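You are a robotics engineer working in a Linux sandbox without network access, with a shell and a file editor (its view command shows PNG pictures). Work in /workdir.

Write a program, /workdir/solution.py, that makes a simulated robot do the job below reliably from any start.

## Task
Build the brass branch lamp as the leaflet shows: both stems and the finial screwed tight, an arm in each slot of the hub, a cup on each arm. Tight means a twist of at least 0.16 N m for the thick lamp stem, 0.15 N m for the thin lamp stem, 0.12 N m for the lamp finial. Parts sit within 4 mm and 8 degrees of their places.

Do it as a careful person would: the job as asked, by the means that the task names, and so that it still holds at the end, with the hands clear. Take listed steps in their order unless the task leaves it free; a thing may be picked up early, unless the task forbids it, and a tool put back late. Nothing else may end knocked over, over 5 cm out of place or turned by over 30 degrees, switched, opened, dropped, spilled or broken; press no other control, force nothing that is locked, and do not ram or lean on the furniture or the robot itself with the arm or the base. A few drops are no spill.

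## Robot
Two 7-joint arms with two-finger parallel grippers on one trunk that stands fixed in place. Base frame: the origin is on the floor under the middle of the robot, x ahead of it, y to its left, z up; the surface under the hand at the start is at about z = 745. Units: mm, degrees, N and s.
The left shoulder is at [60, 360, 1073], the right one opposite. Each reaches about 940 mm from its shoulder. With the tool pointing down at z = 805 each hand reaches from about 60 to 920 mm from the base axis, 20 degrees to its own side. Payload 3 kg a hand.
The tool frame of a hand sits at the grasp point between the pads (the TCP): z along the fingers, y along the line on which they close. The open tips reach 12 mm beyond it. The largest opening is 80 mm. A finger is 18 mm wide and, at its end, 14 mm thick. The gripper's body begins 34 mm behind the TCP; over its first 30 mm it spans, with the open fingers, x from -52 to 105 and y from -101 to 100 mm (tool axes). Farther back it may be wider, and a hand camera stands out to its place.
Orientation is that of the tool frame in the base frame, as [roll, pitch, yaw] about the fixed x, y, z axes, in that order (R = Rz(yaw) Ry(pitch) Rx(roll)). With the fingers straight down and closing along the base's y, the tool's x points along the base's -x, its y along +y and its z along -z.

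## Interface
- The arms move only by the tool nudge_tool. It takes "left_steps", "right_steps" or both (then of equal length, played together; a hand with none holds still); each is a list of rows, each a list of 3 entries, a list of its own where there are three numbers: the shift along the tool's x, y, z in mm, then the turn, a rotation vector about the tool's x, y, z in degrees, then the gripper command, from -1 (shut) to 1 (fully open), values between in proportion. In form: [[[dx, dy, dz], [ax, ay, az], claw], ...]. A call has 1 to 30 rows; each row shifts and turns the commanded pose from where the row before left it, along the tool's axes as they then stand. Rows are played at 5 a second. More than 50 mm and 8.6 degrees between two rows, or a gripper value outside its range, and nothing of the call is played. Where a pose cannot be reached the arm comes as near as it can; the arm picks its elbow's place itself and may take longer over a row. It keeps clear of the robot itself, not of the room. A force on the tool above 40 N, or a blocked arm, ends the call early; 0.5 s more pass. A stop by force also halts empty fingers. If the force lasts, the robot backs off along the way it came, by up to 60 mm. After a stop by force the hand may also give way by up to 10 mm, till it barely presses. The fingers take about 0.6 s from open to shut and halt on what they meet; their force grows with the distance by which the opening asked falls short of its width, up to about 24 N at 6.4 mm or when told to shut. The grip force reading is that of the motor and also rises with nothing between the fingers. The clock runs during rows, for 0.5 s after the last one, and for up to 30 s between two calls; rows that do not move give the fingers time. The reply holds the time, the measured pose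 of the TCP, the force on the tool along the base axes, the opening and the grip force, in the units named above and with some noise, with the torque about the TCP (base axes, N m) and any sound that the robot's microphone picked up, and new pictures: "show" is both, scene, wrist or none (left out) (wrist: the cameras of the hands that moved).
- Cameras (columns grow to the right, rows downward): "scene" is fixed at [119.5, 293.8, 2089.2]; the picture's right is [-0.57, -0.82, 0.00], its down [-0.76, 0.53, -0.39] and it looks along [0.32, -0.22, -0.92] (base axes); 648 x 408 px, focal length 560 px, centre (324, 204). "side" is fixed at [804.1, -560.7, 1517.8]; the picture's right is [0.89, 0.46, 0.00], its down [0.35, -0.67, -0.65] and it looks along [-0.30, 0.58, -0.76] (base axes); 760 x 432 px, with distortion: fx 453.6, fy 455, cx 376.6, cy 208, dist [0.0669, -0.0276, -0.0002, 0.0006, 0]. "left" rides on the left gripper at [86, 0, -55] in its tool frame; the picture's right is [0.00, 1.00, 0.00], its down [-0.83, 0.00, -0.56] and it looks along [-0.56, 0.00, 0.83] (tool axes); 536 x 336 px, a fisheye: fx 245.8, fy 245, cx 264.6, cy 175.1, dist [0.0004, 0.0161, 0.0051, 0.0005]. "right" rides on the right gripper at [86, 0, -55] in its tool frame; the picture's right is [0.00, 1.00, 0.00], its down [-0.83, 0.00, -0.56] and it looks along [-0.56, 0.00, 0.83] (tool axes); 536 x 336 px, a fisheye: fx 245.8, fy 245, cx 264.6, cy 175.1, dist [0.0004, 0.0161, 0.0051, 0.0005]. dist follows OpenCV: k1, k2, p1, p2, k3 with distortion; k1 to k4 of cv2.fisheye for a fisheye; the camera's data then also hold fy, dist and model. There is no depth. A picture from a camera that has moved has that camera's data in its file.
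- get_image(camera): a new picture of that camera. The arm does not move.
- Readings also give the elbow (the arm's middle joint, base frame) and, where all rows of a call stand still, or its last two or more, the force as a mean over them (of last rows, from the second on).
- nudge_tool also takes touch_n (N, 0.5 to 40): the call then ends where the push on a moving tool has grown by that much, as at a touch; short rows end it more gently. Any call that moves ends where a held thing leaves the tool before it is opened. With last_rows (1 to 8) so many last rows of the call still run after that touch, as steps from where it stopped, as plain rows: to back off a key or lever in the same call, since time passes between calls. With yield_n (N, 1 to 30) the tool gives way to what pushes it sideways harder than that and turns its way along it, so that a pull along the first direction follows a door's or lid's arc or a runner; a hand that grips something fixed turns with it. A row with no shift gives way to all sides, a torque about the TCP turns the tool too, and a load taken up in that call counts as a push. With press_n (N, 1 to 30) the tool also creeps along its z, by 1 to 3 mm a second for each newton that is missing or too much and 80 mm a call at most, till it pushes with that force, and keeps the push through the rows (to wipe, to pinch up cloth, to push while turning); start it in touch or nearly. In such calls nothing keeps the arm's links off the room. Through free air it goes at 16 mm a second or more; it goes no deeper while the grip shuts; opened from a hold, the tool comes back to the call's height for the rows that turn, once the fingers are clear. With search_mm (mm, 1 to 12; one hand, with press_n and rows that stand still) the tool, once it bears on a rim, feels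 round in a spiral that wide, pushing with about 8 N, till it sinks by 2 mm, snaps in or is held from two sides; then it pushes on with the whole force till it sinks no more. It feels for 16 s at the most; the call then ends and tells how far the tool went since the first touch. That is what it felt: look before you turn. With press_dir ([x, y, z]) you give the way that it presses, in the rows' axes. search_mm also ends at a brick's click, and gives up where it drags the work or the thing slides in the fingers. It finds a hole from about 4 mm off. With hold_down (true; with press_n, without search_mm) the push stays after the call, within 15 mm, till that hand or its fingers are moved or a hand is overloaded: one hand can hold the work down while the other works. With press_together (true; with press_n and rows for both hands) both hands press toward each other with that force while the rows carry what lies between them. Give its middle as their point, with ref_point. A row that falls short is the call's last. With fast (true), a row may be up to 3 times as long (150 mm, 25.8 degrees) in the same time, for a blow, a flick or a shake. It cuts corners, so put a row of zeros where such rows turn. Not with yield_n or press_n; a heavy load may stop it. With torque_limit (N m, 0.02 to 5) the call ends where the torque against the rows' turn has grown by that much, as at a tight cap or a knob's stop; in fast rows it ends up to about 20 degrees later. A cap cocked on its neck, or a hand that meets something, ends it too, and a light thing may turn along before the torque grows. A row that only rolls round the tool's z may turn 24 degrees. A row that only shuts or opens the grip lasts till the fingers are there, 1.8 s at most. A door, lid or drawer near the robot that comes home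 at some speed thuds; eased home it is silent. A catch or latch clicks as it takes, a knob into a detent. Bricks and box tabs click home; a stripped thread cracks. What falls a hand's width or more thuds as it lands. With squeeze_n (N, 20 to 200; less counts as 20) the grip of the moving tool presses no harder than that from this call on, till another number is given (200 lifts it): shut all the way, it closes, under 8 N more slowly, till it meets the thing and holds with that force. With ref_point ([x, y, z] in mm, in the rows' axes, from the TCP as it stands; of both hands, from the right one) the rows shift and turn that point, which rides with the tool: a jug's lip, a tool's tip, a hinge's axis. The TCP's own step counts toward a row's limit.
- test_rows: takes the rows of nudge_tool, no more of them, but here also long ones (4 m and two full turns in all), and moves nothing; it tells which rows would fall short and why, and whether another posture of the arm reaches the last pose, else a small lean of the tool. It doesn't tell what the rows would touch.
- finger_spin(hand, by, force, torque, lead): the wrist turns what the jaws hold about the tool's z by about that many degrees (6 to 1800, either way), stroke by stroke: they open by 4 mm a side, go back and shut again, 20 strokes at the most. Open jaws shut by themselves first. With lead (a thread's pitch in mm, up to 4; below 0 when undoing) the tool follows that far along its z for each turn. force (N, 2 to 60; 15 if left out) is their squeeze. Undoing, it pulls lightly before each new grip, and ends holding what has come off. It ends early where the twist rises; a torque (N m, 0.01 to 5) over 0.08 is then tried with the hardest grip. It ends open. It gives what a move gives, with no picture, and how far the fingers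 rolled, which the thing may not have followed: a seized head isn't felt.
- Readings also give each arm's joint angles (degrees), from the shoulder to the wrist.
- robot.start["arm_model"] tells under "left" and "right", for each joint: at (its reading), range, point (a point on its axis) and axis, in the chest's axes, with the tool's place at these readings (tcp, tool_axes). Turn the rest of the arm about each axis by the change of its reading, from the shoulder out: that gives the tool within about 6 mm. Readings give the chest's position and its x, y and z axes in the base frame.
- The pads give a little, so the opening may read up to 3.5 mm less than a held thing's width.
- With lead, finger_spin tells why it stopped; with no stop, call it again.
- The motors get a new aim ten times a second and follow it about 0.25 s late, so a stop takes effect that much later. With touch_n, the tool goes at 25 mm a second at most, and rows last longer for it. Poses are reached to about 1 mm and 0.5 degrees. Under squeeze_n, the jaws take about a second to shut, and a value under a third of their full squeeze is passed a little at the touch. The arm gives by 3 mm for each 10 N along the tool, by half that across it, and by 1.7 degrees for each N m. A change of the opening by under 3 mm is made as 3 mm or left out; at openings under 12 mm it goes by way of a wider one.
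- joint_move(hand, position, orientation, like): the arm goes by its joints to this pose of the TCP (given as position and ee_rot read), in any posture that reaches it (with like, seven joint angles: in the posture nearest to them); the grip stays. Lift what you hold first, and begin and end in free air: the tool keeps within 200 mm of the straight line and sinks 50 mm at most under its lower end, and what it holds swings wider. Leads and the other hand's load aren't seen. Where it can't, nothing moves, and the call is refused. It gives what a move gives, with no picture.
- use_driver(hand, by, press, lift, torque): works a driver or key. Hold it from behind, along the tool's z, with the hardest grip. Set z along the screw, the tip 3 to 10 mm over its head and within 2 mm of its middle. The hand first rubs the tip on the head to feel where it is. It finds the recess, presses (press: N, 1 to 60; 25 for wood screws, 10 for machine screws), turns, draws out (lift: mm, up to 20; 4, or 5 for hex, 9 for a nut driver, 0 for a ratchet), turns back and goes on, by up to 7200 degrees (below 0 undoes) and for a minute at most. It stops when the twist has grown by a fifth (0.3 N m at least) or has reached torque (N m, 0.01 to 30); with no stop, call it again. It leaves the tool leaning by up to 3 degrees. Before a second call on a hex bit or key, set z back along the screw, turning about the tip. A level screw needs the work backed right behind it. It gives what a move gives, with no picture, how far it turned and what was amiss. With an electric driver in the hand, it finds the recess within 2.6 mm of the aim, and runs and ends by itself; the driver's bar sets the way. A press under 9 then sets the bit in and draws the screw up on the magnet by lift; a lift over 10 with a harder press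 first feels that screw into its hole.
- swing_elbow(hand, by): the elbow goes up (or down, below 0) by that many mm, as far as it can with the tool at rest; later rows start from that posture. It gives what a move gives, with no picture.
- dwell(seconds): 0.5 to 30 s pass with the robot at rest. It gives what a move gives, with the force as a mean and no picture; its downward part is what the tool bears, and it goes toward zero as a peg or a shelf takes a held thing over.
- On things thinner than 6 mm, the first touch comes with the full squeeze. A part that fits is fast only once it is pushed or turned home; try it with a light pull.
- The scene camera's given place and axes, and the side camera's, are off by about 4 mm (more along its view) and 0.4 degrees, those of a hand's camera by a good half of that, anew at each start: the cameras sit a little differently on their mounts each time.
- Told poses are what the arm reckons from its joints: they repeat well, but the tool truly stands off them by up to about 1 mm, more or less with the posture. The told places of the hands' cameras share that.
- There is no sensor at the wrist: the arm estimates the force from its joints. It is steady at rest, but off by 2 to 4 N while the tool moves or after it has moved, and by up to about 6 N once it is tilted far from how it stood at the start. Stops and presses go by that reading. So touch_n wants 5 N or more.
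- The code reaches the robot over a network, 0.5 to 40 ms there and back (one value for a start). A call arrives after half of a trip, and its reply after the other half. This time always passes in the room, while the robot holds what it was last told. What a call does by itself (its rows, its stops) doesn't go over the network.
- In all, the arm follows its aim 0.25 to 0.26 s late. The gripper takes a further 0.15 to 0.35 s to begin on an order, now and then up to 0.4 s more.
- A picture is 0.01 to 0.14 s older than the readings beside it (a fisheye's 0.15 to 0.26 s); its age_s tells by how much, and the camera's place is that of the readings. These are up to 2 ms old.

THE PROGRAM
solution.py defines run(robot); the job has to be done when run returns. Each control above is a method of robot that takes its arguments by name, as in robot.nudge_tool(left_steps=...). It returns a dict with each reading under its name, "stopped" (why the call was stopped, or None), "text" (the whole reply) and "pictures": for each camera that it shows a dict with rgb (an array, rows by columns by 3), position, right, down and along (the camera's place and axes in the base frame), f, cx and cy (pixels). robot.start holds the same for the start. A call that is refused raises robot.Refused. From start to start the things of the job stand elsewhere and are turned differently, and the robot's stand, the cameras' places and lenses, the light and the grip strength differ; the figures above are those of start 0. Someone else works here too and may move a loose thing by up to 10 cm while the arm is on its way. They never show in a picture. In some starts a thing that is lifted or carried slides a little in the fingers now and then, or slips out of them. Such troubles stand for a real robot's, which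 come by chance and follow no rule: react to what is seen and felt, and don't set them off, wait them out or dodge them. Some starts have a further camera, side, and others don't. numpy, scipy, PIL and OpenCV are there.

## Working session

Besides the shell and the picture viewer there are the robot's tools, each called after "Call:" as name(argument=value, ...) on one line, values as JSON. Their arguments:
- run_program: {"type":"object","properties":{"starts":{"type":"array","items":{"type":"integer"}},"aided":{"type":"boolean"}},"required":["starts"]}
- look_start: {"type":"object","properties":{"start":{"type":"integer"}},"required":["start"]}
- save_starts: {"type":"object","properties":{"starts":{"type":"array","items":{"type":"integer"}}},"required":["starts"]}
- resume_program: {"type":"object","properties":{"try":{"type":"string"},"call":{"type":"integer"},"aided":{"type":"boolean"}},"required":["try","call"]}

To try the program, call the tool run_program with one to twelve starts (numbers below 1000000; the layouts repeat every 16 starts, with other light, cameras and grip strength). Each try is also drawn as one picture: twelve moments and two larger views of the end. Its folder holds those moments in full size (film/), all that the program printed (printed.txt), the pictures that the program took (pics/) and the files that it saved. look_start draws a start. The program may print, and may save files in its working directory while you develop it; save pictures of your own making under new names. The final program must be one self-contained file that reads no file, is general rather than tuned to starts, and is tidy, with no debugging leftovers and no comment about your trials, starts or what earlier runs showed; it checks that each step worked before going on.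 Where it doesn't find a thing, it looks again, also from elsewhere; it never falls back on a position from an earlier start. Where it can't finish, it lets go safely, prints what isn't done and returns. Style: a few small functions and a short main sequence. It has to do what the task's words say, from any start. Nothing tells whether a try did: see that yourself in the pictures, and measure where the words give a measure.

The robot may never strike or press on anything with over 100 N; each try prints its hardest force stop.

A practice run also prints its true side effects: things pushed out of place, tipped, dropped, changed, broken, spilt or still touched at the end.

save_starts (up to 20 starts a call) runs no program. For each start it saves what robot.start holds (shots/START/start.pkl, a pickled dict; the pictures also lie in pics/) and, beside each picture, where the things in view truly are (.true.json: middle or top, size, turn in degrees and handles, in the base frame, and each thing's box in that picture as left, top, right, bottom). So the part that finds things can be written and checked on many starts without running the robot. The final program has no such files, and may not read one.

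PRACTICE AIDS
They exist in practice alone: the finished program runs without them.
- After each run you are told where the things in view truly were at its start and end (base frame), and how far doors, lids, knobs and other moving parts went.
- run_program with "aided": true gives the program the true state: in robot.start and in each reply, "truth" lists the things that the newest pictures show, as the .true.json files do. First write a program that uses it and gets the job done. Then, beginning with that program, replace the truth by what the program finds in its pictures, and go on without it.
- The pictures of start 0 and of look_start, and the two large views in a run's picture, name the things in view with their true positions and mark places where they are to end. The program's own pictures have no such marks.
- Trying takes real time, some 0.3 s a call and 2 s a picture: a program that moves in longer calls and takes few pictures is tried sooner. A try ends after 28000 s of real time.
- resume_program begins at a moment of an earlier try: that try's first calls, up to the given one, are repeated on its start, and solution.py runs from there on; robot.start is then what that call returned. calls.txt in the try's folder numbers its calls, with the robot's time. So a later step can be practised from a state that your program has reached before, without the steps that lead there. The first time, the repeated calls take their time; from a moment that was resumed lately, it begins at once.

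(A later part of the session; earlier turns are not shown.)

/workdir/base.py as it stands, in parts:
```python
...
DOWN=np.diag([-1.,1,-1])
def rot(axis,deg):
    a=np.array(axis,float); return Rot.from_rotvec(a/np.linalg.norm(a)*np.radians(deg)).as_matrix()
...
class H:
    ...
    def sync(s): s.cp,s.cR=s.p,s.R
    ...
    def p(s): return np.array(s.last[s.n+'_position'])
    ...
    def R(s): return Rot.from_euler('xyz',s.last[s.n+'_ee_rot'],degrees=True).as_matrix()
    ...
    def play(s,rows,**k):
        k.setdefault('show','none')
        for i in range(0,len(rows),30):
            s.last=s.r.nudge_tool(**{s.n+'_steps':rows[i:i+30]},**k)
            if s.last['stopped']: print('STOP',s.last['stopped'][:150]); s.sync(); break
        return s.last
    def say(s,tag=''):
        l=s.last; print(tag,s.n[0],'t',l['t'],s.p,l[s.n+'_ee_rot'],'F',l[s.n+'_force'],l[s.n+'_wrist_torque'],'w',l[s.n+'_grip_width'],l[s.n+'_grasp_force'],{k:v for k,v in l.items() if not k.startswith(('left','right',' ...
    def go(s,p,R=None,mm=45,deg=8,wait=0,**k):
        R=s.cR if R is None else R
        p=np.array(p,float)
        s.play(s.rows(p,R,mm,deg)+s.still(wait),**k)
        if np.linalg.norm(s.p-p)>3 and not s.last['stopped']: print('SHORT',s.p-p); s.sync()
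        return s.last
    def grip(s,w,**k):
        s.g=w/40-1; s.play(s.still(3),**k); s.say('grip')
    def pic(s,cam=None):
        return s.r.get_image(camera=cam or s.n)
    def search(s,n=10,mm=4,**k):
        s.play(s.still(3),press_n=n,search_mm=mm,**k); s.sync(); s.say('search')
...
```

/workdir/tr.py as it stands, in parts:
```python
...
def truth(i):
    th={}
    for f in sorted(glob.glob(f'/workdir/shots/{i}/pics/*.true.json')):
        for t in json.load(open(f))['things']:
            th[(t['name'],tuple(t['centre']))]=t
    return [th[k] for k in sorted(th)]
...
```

```bash
cd /workdir && ls && cat base.py && cat exp.py && cat cam.py && cat tr.py && cat mont.py
```

```text
base.py
cam.py
exp.py
mont.py
pics
runs
shots
solution.py
start0
tr.py
v
import numpy as np, cv2, time, warnings
warnings.simplefilter('ignore')
from scipy.spatial.transform import Rotation as Rot
np.set_printoptions(precision=2,suppress=True,linewidth=160)
DOWN=np.diag([-1.,1,-1])
def rot(axis,deg):
    a=np.array(axis,float); return Rot.from_rotvec(a/np.linalg.norm(a)*np.radians(deg)).as_matrix()
X,Y,Z=np.eye(3)
class H:
    def __init__(s,robot,name):
        s.r=robot; s.n=name; s.last=robot.start; s.g=1 if robot.start[name+'_grasp_force']<5 else -1; s.sync()
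    def sync(s): s.cp,s.cR=s.p,s.R
    @property
    def p(s): return np.array(s.last[s.n+'_position'])
    @property
    def R(s): return Rot.from_euler('xyz',s.last[s.n+'_ee_rot'],degrees=True).as_matrix()
    def rows(s,p,R,mm=45,deg=8):
        p0,R0=s.cp,s.cR
        rv=Rot.from_matrix(R0.T@R).as_rotvec(degrees=True)
        n=int(max(1,np.ceil(np.linalg.norm(p-p0)/mm),np.ceil(np.linalg.norm(rv)/deg)))
        out=[]
        for i in range(n):
            Ri=R0@Rot.from_rotvec(rv*i/n,degrees=True).as_matrix()
            out.append([(Ri.T@(p-p0)/n).tolist(),(rv/n).tolist(),s.g])
        s.cp,s.cR=p,R
        return out
    def still(s,n): return [[[0,0,0],[0,0,0],s.g]]*n
    def play(s,rows,**k):
        k.setdefault('show','none')
        for i in range(0,len(rows),30):
            s.last=s.r.nudge_tool(**{s.n+'_steps':rows[i:i+30]},**k)
            if s.last['stopped']: print('STOP',s.last['stopped'][:150]); s.sync(); break
        return s.last
    def say(s,tag=''):
        l=s.last; print(tag,s.n[0],'t',l['t'],s.p,l[s.n+'_ee_rot'],'F',l[s.n+'_force'],l[s.n+'_wrist_torque'],'w',l[s.n+'_grip_width'],l[s.n+'_grasp_force'],{k:v for k,v in l.items() if not k.startswith(('left','right','chest','stop')) and k not in('text','pictures','t','stopped','truth')} or '')
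    def go(s,p,R=None,mm=45,deg=8,wait=0,**k):
        R=s.cR if R is None else R
        p=np.array(p,float)
        s.play(s.rows(p,R,mm,deg)+s.still(wait),**k)
        if np.linalg.norm(s.p-p)>3 and not s.last['stopped']: print('SHORT',s.p-p); s.sync()
        return s.last
    def grip(s,w,**k):
        s.g=w/40-1; s.play(s.still(3),**k); s.say('grip')
    def pic(s,cam=None):
        return s.r.get_image(camera=cam or s.n)
    def search(s,n=10,mm=4,**k):
        s.play(s.still(3),press_n=n,search_mm=mm,**k); s.sync(); s.say('search')
    def spin(s,**k):
        s.last=s.r.finger_spin(hand=s.n,**k); s.sync(); s.g=s.last[s.n+'_grip_width']/40-1; s.say('spin')
    def view(h,t,yaw,dist,el=90,off=0):
        d=rot(Z,yaw)@np.array([np.cos(np.radians(el)),0,-np.sin(np.radians(el))])
        Rm=rot(Z,yaw)@DOWN@rot(Y,el-56-off)
        h.go(np.array(t)-d*dist-Rm@[86,0,-55],Rm,wait=2)
        return h.pic()
CAM=np.array([86,0,-55.])
def run(robot):
    L=H(robot,'left'); R=H(robot,'right')
    t0=time.time()
    c=robot.start['pictures']['scene']
    rgb=c['rgb'].astype(float); m=((rgb[...,1]>1.25*rgb[...,0])&(rgb[...,1]>1.1*rgb[...,2])).astype(np.uint8)
    pts=[]
    for n in ('left','right'):
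        c=robot.start['pictures'][n]
        gx,gy=np.meshgrid(np.arange(300,1000,4.),np.arange(-600,700,4.))
        P=np.stack([gx,gy,gx*0+753],-1)
        Q=(P-c['position'])@np.array([c['right'],c['down'],c['along']]).T
        r=np.hypot(Q[...,0],Q[...,1])+1e-9; th=np.arctan2(r,Q[...,2]); t2=th*th; k=c['dist']
        d=th*(1+t2*(k[0]+t2*(k[1]+t2*(k[2]+t2*k[3]))))/r
        im=cv2.remap(c['rgb'],(c['cx']+c['f']*Q[...,0]*d).astype('f'),(c['cy']+c['fy']*Q[...,1]*d).astype('f'),1).astype(float)
        m=((im[...,1]>1.25*im[...,0]+3)&(im[...,1]>1.1*im[...,2])).astype(np.uint8)
        m=cv2.morphologyEx(m,cv2.MORPH_OPEN,np.ones((5,5),np.uint8))
        pts.append(P[m>0])
    pts=np.vstack(pts); lo=np.percentile(pts,0.3,0); hi=np.percentile(pts,99.7,0); xb,yb=(lo+hi)[:2]/2; print('board',lo,hi,xb,yb)
    def both(a,b,fast=False):
        ra=L.rows(*a,deg=23 if fast else 8); rb=R.rows(*b,deg=23 if fast else 8); n=max(len(ra),len(rb))+2
        ra+=L.still(n-len(ra)); rb+=R.still(n-len(rb))
        L.last=R.last=robot.nudge_tool(left_steps=ra,right_steps=rb,show='wrist')
        print(L.last['t'],L.last['stopped'],L.p-a[0],R.p-b[0],list(L.last['pictures']))
    def v(x,y,el):
        Rm=DOWN@rot(Y,el-56); return np.array([xb+x,yb+y,985])-Rm@CAM,Rm
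    both(v(-110,110,75),v(-110,-310,75))
    both(v(-40,110,58),v(-40,-310,58))
    both(v(-40,310,58),v(-40,-110,58))
    both(v(-110,310,75),v(-110,-110,75))
    pl=np.array([xb-60,yb+270,890]); pr=np.array([xb-60,yb-230,890])
    both((pl,DOWN),(pr,DOWN))
    for a in (90,0,-90):
        both((pl,rot(Z,a)@DOWN),(pr,rot(Z,a)@DOWN),True)
    L.g=R.g=-1
    both((pl,rot(Z,-90)@DOWN),(pr,rot(Z,-90)@DOWN))
    print('real',time.time()-t0)
import json,numpy as np,cv2
def load(f):
    d=json.load(open(f+'.json')); d={k:(np.array(v) if isinstance(v,list) else v) for k,v in d.items()}
    d['rgb']=cv2.imread(f+'.png')[:,:,::-1].copy(); return d
def project(c,P):
    Q=(P-c['position'])@np.array([c['right'],c['down'],c['along']]).T
    r=np.hypot(Q[...,0],Q[...,1])+1e-9; th=np.arctan2(r,Q[...,2]); t2=th*th; k=c['dist']
    d=th*(1+t2*(k[0]+t2*(k[1]+t2*(k[2]+t2*k[3]))))/r
    return np.stack([c['cx']+c['f']*Q[...,0]*d,c['cy']+c['fy']*Q[...,1]*d],-1)
def ortho(c,o,u,v,w,h,s=8,grid=True):
    a,b=np.meshgrid(np.arange(-w*s,w*s)/s,np.arange(-h*s,h*s)/s)
    P=np.array(o)+a[...,None]*np.array(u)-b[...,None]*np.array(v)
    uv=project(c,P).astype(np.float32)
    im=cv2.remap(c['rgb'][:,:,::-1],uv[...,0],uv[...,1],cv2.INTER_CUBIC)
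    im=(255*(im/255.)**0.65).astype(np.uint8)
    if grid:
        g=im.copy()
        for x in range(-w//5*5,w,5):
            cv2.line(g,((x+w)*s,0),((x+w)*s,2*h*s),(255,255,255),1)
        for y in range(-h//5*5,h,5):
            cv2.line(g,(0,(h-y)*s),(2*w*s,(h-y)*s),(255,255,255),1)
        im=cv2.addWeighted(im,.75,g,.25,0)
        for x in range(-w//10*10,w,10): cv2.putText(im,str(x),((x+w)*s+1,12),0,.4,(255,255,0))
        for y in range(-h//10*10,h,10): cv2.putText(im,str(y),(1,(h-y)*s-1),0,.4,(255,255,0))
    return im
def dirv(a): return np.array([np.cos(np.radians(a)),np.sin(np.radians(a)),0])
import json,glob,pickle
def truth(i):
    th={}
    for f in sorted(glob.glob(f'/workdir/shots/{i}/pics/*.true.json')):
        for t in json.load(open(f))['things']:
            th[(t['name'],tuple(t['centre']))]=t
    return [th[k] for k in sorted(th)]
if __name__=='__main__':
  for i in range(16):
    s=pickle.load(open(f'shots/{i}/start.pkl','rb'))
    print('---',i,s['left_position'],s['left_ee_rot'],s['right_position'],s['chest position'],s['chest axes'][0])
    for t in truth(i):
        print('  ',t['name'][:14].ljust(14),[int(x) for x in t['centre']],[int(x) for x in t['size']],int(t['yaw']),t['tilt'],[int(x) for x in t['foot_top_z']],{k:v for k,v in t.items() if k not in('name','centre','size','yaw','tilt','foot_top_z','box')} or '')
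import sys,glob,numpy as np,cv2
def mont(files,out,cols=3,scale=1.0,crop=None):
    ims=[]
    for f in files:
        im=cv2.imread(f) if isinstance(f,str) else f
        if crop: im=im[crop[1]:crop[3],crop[0]:crop[2]]
        im=cv2.resize(im,None,fx=scale,fy=scale,interpolation=cv2.INTER_CUBIC if scale>1 else cv2.INTER_AREA)
        if isinstance(f,str): cv2.putText(im,f.split('/')[-1][:-4],(3,14),0,0.5,(0,255,255),1)
        ims.append(im)
    h=max(i.shape[0] for i in ims); w=max(i.shape[1] for i in ims)
    ims=[np.pad(i,((0,h-i.shape[0]),(0,w-i.shape[1]),(0,0))) for i in ims]
    while len(ims)%cols: ims.append(ims[0]*0)
    cv2.imwrite(out,np.vstack([np.hstack(ims[i:i+cols]) for i in range(0,len(ims),cols)]))
if __name__=='__main__':
    mont(sys.argv[4:],sys.argv[1],int(sys.argv[2]),float(sys.argv[3]))
```

View /workdir/start0/pics/000_side.png

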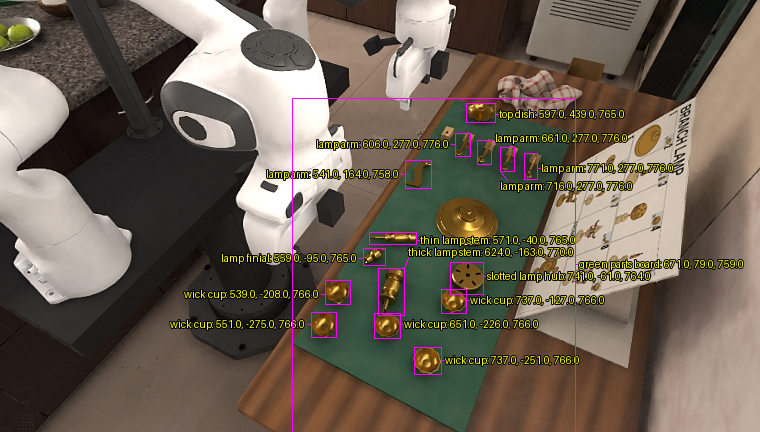

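```bash
cd /workdir && ls runs runs/003_start0 runs/003_start0/pics | head -120; python3 -c "
from tr import *
for t in truth(0): print(t)
"
```

```text
runs:
002_start11
003_start0
004_start14
005_start14
006_start11
007_start11
008_start11
009_start11
010_start1
010_start11
010_start12
010_start13
010_start14
010_start15
010_start2
010_start4
010_start6
010_start7
010_start8
010_start9

runs/003_start0:
calls.txt
film
film.png
pics
printed.txt
solution.py

runs/003_start0/pics:
000_left.json
000_left.png
000_right.json
000_right.png
000_scene.json
000_scene.png
000_side.json
000_side.png
006_right.json
006_right.png
009_right.json
009_right.png
013_right.json
013_right.png
016_right.json
016_right.png
020_right.json
020_right.png
023_right.json
023_right.png
027_right.json
027_right.png
030_right.json
030_right.png
034_right.json
034_right.png
039_right.json
039_right.png
042_right.json
042_right.png
046_right.json
046_right.png
051_left.json
051_left.png
054_left.json
054_left.png
058_left.json
058_left.png
062_left.json
062_left.png
065_left.json
065_left.png
069_left.json
069_left.png
072_left.json
072_left.png
077_left.json
077_left.png
082_left.json
082_left.png
085_left.json
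085_left.png
090_left.json
090_left.png
095_left.json
095_left.png
{'name': 'green parts board', 'centre': [671.0, 79.0, 759.0], 'size': [800.0, 320.0, 28.0], 'yaw': -90.0, 'tilt': 0, 'foot_top_z': [745.0, 773.0], 'box': [292, 98, 575, 436]}
{'name': 'lamp arm', 'centre': [541.0, 164.0, 758.0], 'size': [83.0, 16.0, 45.0], 'yaw': 100.0, 'tilt': 90, 'foot_top_z': [747.0, 770.0], 'box': [405, 160, 431, 188]}
{'name': 'lamp arm', 'centre': [606.0, 277.0, 776.0], 'size': [83.0, 16.0, 45.0], 'yaw': -90.0, 'tilt': 2, 'foot_top_z': [752.0, 799.0], 'box': [455, 133, 470, 156]}
{'name': 'lamp arm', 'centre': [661.0, 277.0, 776.0], 'size': [83.0, 16.0, 45.0], 'yaw': -90.0, 'tilt': 2, 'foot_top_z': [752.0, 799.0], 'box': [477, 140, 491, 164]}
{'name': 'lamp arm', 'centre': [716.0, 277.0, 776.0], 'size': [83.0, 16.0, 45.0], 'yaw': -90.0, 'tilt': 2, 'foot_top_z': [752.0, 799.0], 'box': [500, 147, 514, 171]}
{'name': 'lamp arm', 'centre': [771.0, 277.0, 776.0], 'size': [83.0, 16.0, 45.0], 'yaw': -90.0, 'tilt': 2, 'foot_top_z': [752.0, 799.0], 'box': [524, 153, 537, 179]}
{'name': 'lamp finial', 'centre': [559.0, -95.0, 765.0], 'size': [25.0, 25.0, 48.0], 'yaw': 66.0, 'tilt': 92, 'foot_top_z': [752.0, 779.0], 'box': [363, 248, 385, 265]}
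{'name': 'slotted lamp hub', 'centre': [741.0, -61.0, 764.0], 'size': [60.0, 59.0, 22.0], 'yaw': -90.0, 'tilt': 0, 'foot_top_z': [753.0, 775.0], 'box': [450, 262, 483, 294]}
{'name': 'thick lamp stem', 'centre': [624.0, -163.0, 770.0], 'size': [36.0, 34.0, 90.0], 'yaw': 11.0, 'tilt': 90, 'foot_top_z': [753.0, 787.0], 'box': [378, 268, 404, 315]}
{'name': 'thin lamp stem', 'centre': [571.0, -40.0, 765.0], 'size': [25.0, 25.0, 94.0], 'yaw': -154.0, 'tilt': 90, 'foot_top_z': [753.0, 778.0], 'box': [369, 232, 416, 244]}
{'name': 'top dish', 'centre': [597.0, 439.0, 765.0], 'size': [72.0, 68.0, 24.0], 'yaw': -173.0, 'tilt': 0, 'foot_top_z': [753.0, 777.0], 'box': [466, 103, 495, 122]}
{'name': 'wick cup', 'centre': [539.0, -208.0, 766.0], 'size': [44.0, 42.0, 27.0], 'yaw': 165.0, 'tilt': 0, 'foot_top_z': [753.0, 780.0], 'box': [325, 280, 350, 304]}
{'name': 'wick cup', 'centre': [551.0, -275.0, 766.0], 'size': [44.0, 42.0, 27.0], 'yaw': -159.0, 'tilt': 0, 'foot_top_z': [753.0, 780.0], 'box': [311, 312, 336, 337]}
{'name': 'wick cup', 'centre': [651.0, -226.0, 766.0], 'size': [44.0, 42.0, 27.0], 'yaw': 109.0, 'tilt': 0, 'foot_top_z': [753.0, 780.0], 'box': [374, 313, 400, 338]}
{'name': 'wick cup', 'centre': [737.0, -251.0, 766.0], 'size': [44.0, 42.0, 27.0], 'yaw': -107.0, 'tilt': 0, 'foot_top_z': [753.0, 780.0], 'box': [414, 347, 441, 374]}
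{'name': 'wick cup', 'centre': [737.0, -127.0, 766.0], 'size': [44.0, 42.0, 27.0], 'yaw': 16.0, 'tilt': 0, 'foot_top_z': [753.0, 780.0], 'box': [441, 289, 466, 313]}
```

```bash
cd /workdir && ls runs/003_start0/pics/*090* && python3 mont.py v/a.png 1 2.4 runs/003_start0/pics/090_left.png
```

```text
runs/003_start0/pics/090_left.json
runs/003_start0/pics/090_left.png
```

View /workdir/v/a.png

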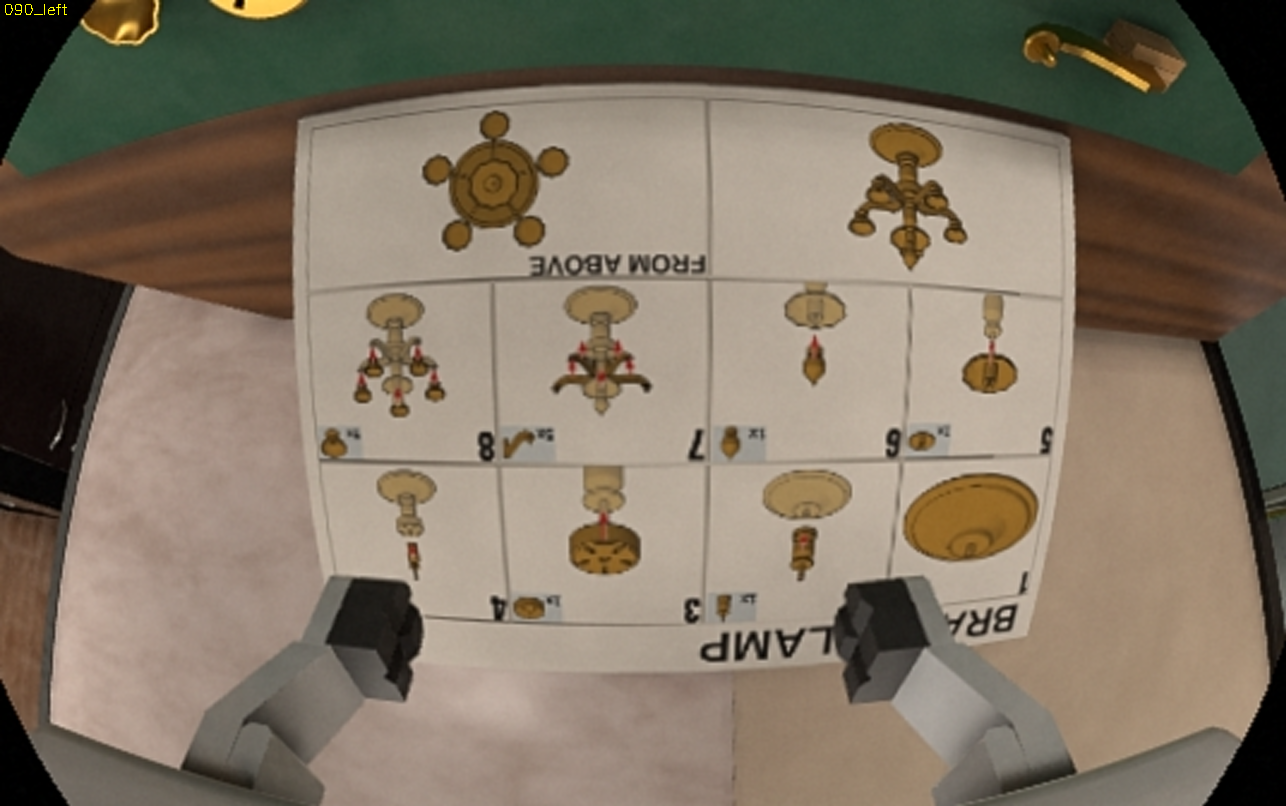

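```bash
cd /workdir && ls runs/010_start4/pics | grep png | tr '\n' ' '; python3 mont.py v/a.png 3 1 runs/010_start4/pics/00[1-6]_*.png
```

```text
000_left.png 000_right.png 000_scene.png 000_side.png 001_left.png 001_right.png 002_left.png 002_right.png 003_left.png 003_right.png 005_left.png 005_right.png 006_left.png 006_right.png 007_left.png 007_right.png 008_left.png 008_right.png 010_left.png 010_right.png 011_left.png 011_right.png 
```

View /workdir/v/a.png

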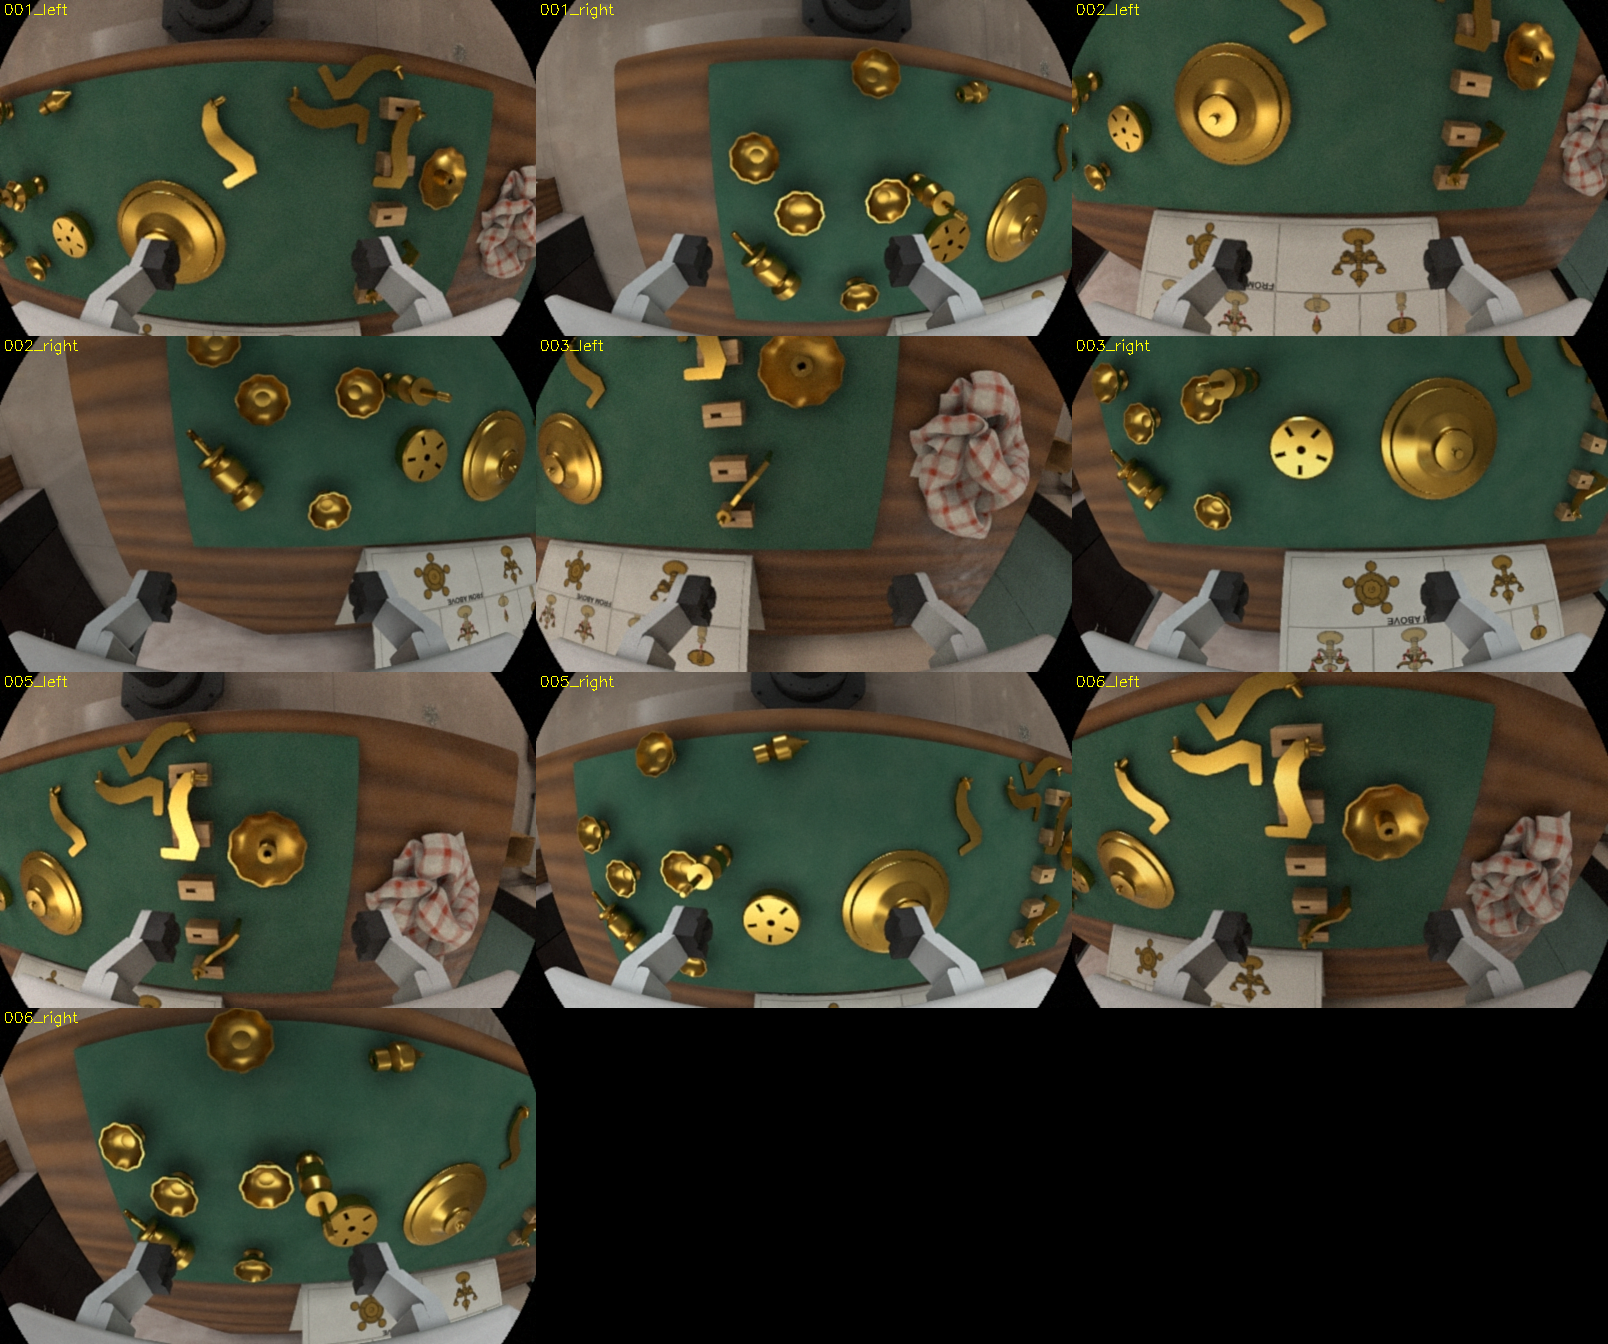

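```bash
cd /workdir && python3 -c "
from tr import *
for t in truth(11): print(t['name'],t['centre'],t['size'],t['yaw'],t['tilt'],t['foot_top_z'])
for i in range(16): print(i,[(t['name'][:5],t['tilt']) for t in truth(i) if 'stem' in t['name'] or 'foot' in t['name']],[t['centre'][:2] for t in truth(i) if 'board' in t['name']], [ (t['name'],t['tilt']) for t in truth(i) if t['tilt']>3 and ('cup' in t['name'] or 'hub' in t['name'] or 'dish' in t['name'])])
"; tail -n +62 runs/007_start11/solution.py; cat runs/007_start11/calls.txt | cut -c1-150; cat runs/007_start11/printed.txt | cut -c1-250
```

```text
lamp arm [513.0, 274.0, 756.0] [83.0, 16.0, 45.0] 84.0 70 [739.0, 772.0]
lamp arm [518.0, 143.0, 756.0] [83.0, 16.0, 45.0] -4.0 91 [742.0, 770.0]
lamp arm [540.0, 214.0, 767.0] [83.0, 16.0, 45.0] -133.0 14 [735.0, 799.0]
lamp arm [716.0, 227.0, 776.0] [83.0, 16.0, 45.0] -90.0 2 [752.0, 799.0]
lamp arm [771.0, 227.0, 776.0] [83.0, 16.0, 45.0] -90.0 2 [752.0, 799.0]
lamp finial [612.0, -92.0, 765.0] [25.0, 25.0, 48.0] 39.0 92 [750.0, 780.0]
lamp foot [691.0, 29.0, 773.0] [132.0, 132.0, 41.0] -90.0 0 [753.0, 794.0]
slotted lamp hub [718.0, -152.0, 764.0] [60.0, 59.0, 22.0] -67.0 0 [753.0, 775.0]
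thick lamp stem [571.0, -101.0, 798.0] [36.0, 34.0, 90.0] -90.0 0 [753.0, 843.0]
thin lamp stem [631.0, -161.0, 800.0] [25.0, 25.0, 94.0] -90.0 0 [753.0, 847.0]
top dish [596.0, 366.0, 765.0] [72.0, 68.0, 24.0] -111.0 0 [753.0, 777.0]
wick cup [523.0, -169.0, 766.0] [44.0, 42.0, 27.0] 80.0 0 [753.0, 780.0]
wick cup [567.0, -323.0, 766.0] [44.0, 42.0, 27.0] 65.0 0 [753.0, 780.0]
wick cup [654.0, -304.0, 766.0] [44.0, 42.0, 27.0] -161.0 0 [753.0, 780.0]
wick cup [752.0, -315.0, 766.0] [44.0, 42.0, 27.0] 125.0 0 [753.0, 780.0]
wick cup [762.0, -234.0, 766.0] [44.0, 42.0, 27.0] -127.0 0 [753.0, 780.0]
0 [('thick', 90), ('thin ', 90)] [[671.0, 79.0]] []
1 [('lamp ', 0), ('thick', 90), ('thin ', 90)] [] []
2 [('thick', 89), ('thin ', 90)] [[671.0, 129.0]] []
3 [('lamp ', 0), ('thick', 90), ('thin ', 90)] [] []
4 [('thick', 90), ('thin ', 0)] [] []
5 [('lamp ', 0), ('thick', 90), ('thin ', 90)] [] []
6 [('lamp ', 0), ('thick', 90), ('thin ', 90)] [] []
7 [('lamp ', 0), ('thick', 90), ('thin ', 90)] [] []
8 [('lamp ', 0), ('thick', 0), ('thin ', 90)] [] []
9 [('thick', 0), ('thin ', 90)] [[671.0, -21.0]] []
10 [('lamp ', 0), ('thick', 90), ('thin ', 90)] [] []
11 [('lamp ', 0), ('thick', 0), ('thin ', 0)] [] []
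12 [('thick', 90), ('thin ', 90)] [] []
13 [('lamp ', 0), ('thick', 90), ('thin ', 90)] [] []
14 [('lamp ', 0), ('thick', 90), ('thin ', 90)] [] []
15 [('lamp ', 0), ('thick', 90), ('thin ', 90)] [] []
    R.go([691,29,830],mm=2,touch_n=5); R.say('touch'); L.pic()
    R.search(); L.pic()
    R.spin(by=180,lead=1.5,torque=0.2); L.pic()
    print(R.last['text'])
    R.spin(by=720,lead=1.5,torque=0.2); L.pic()
    print(R.last['text'][-500:])
1 1.6 s nudge_tool
2 3.5 s nudge_tool
3 4.8 s nudge_tool
4 5.7 s nudge_tool
5 7.6 s nudge_tool
6 9.6 s nudge_tool
7 11.1 s nudge_tool
8 11.1 s get_image
9 12.4 s nudge_tool
10 13.6 s nudge_tool
11 13.6 s get_image
12 17.1 s nudge_tool
13 17.1 s get_image
14 19.6 s nudge_tool
15 19.6 s get_image
16 36.7 s nudge_tool
17 36.8 s get_image
18 52.9 s finger_spin
19 53.0 s get_image
20 107.1 s finger_spin
21 107.1 s get_image
grip r t 4.8 [ 570.7 -101.1  919.8] [-179.9, -0.1, 180.0] F [-2.6, 1.3, 0.6] [-0.31, -0.38, 0.15] w 60.0 0.0 
 r t 7.6 [ 571.1 -101.2  813. ] [-179.9, -0.1, 180.0] F [-0.6, 1.2, 1.6] [-0.3, -0.11, 0.18] w 60.0 0.1 
grip r t 9.6 [ 571.1 -101.   813.1] [-179.8, -0.1, -179.9] F [-0.6, 1.5, 1.5] [-0.35, -0.13, 0.17] w 33.3 37.1 
lifted r t 11.1 [ 570.5 -100.8  899.6] [-179.9, -0.1, -179.9] F [-1.4, 1.7, -4.2] [-0.31, -0.11, 0.11] w 33.3 36.5 
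 r t 13.6 [691.1  28.8 864.7] [-179.9, -0.1, -179.9] F [0.1, 1.7, -4.1] [-0.27, -0.03, 0.0] w 33.3 37.0 
STOP stopped in row 10 (right hand): the force on the tool changed by as much as was asked; the commanded pose now lies on the row's line, as far along as 
touch r t 19.6 [691.2  29.3 849.8] [-179.7, -0.1, -179.9] F [-1.2, 2.8, -3.7] [-0.45, -0.21, 0.07] w 33.3 37.0 
search r t 36.7 [689.1  30.7 849.9] [-180.0, 0.2, 178.7] F [-6.8, -1.5, 4.5] [-0.23, -0.17, 0.07] w 33.3 37.0 {'the right tool went since the first touch': [-1.8, 1.4, 0.1]}
spin r t 52.9 [689.4  30.6 849.7] [-180.0, 0.4, 120.0] F [-0.8, 1.3, 0.3] [-0.47, -0.15, 0.03] w 51.6 0.0 {'fingers rolled': 180.0, 'strokes': 2}
t: 52.9
left_position: [690.9, 176.5, 921.7]
left_ee_rot: [179.9, 51.1, 90.1]
left_force: [3.0, 0.5, -0.6]
left_mean force: [2.96, 0.51, -0.53]
left_wrist_torque: [-0.02, 0.15, -0.33]
left_grip_width: 80.0
left_grasp_force: 0.0
left_joint angles: [-3.3, 30.7, 10.3, 104.9, 58.7, 56.6, -123.9]
left_elbow: [292.0, 358.0, 1303.1]
right_position: [689.4, 30.6, 849.7]
right_ee_rot: [-180.0, 0.4, 120.0]
right_force: [-0.8, 1.3, 0.3]
right_mean force: [-0.76, 1.18, -0.41]
right_wrist_torque: [-0.47, -0.15, 0.03]
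right_grip_width: 51.6
right_grasp_force: 0.0
right_joint angles: [32.7, 49.5, -1.1, 76.6, 0.6, 54.0, 91.6]
right_elbow: [307.9, -203.1, 1215.9]
chest position: [0.1, -0.2, 1072.9]
chest axes: [[1.0, 0.0, 0.0], [0.0, 1.0, 0.0], [0.0, 0.0, 1.0]]
fingers rolled: 180.0
strokes: 2
spin r t 107.1 [689.5  30.6 846.5] [-179.5, 0.6, 119.5] F [-0.6, 0.9, -0.1] [-0.35, -0.22, -0.04] w 51.4 0.0 {'fingers rolled': 720.0, 'strokes': 5}
.8]
left_elbow: [292.1, 359.0, 1303.1]
right_position: [689.5, 30.6, 846.5]
right_ee_rot: [-179.5, 0.6, 119.5]
right_force: [-0.6, 0.9, -0.1]
right_mean force: [-0.74, 0.94, -0.17]
right_wrist_torque: [-0.35, -0.22, -0.04]
right_grip_width: 51.4
right_grasp_force: 0.0
right_joint angles: [36.8, 50.3, -6.7, 75.7, 5.6, 54.8, 89.7]
right_elbow: [302.0, -191.0, 1212.0]
chest position: [0.1, -0.2, 1072.9]
chest axes: [[1.0, 0.0, 0.0], [0.0, 1.0, 0.0], [0.0, 0.0, 1.0]]
fingers rolled: 720.0
strokes: 5
```

```bash
cd /workdir && cat > exp.py <<'EOF'
def tru(r,names=('foot','stem','hub','dish','finial')):
    print('   T',[(t['name'].replace('lamp ','').replace('slotted ','')[:5],[int(x) for x in t['centre']],int(t['yaw']),t['tilt']) for t in r.get('truth',[]) if any(n in t['name'] for n in names)])
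def twist(h,deg,step=20,lead=0,**k):
    n=int(round(abs(deg)/step)); rows=[[[0,0,lead*deg/n/360],[0,0,deg/n],h.g]]*n
    h.play(rows,**k); h.sync(); h.say('twist')
def run(robot):
    L=H(robot,'left'); R=H(robot,'right'); R.g=51.4/40-1
    ax=np.array([689.5,30.6])
    R.go([*ax,846.5],rot(Z,90)@DOWN,deg=8); R.grip(0); twist(R,260,lead=1.5); tru(L.pic()); R.grip(60)
    R.go([*ax,930]); R.g=1; R.go([718,-152,900],rot(Z,-90)@DOWN); R.go([718,-152,768],mm=25); R.grip(0)
    R.go([718,-152,920]); R.say('lift'); R.go([*ax,905],wait=2); R.say('over'); L.pic(); R.pic()
    R.go([*ax,860],mm=3,touch_n=5); R.say('touch'); tru(L.pic())
    if R.p[2]>872: R.search(); L.pic()
    R.grip(80); R.go([*ax,930],wait=1); tru(L.pic())
    R.g=0; R.go([631,-161,920]); R.go([631,-161,821],mm=25); R.grip(0); R.go([631,-161,970]); R.say('lift')
    R.go([*ax,960],rot(Z,90)@DOWN,wait=2); R.say('over'); L.pic(); R.pic()
    R.go([*ax,935],mm=2,touch_n=5); R.say('touch'); tru(L.pic())
    for i in range(5):
        twist(R,280,lead=1.5); tru(L.pic()); p=R.p
        R.grip(36); twist(R,-280); R.grip(0)
    R.grip(36)
EOF
cat base.py exp.py > solution.py
```

```text
(no output)
```

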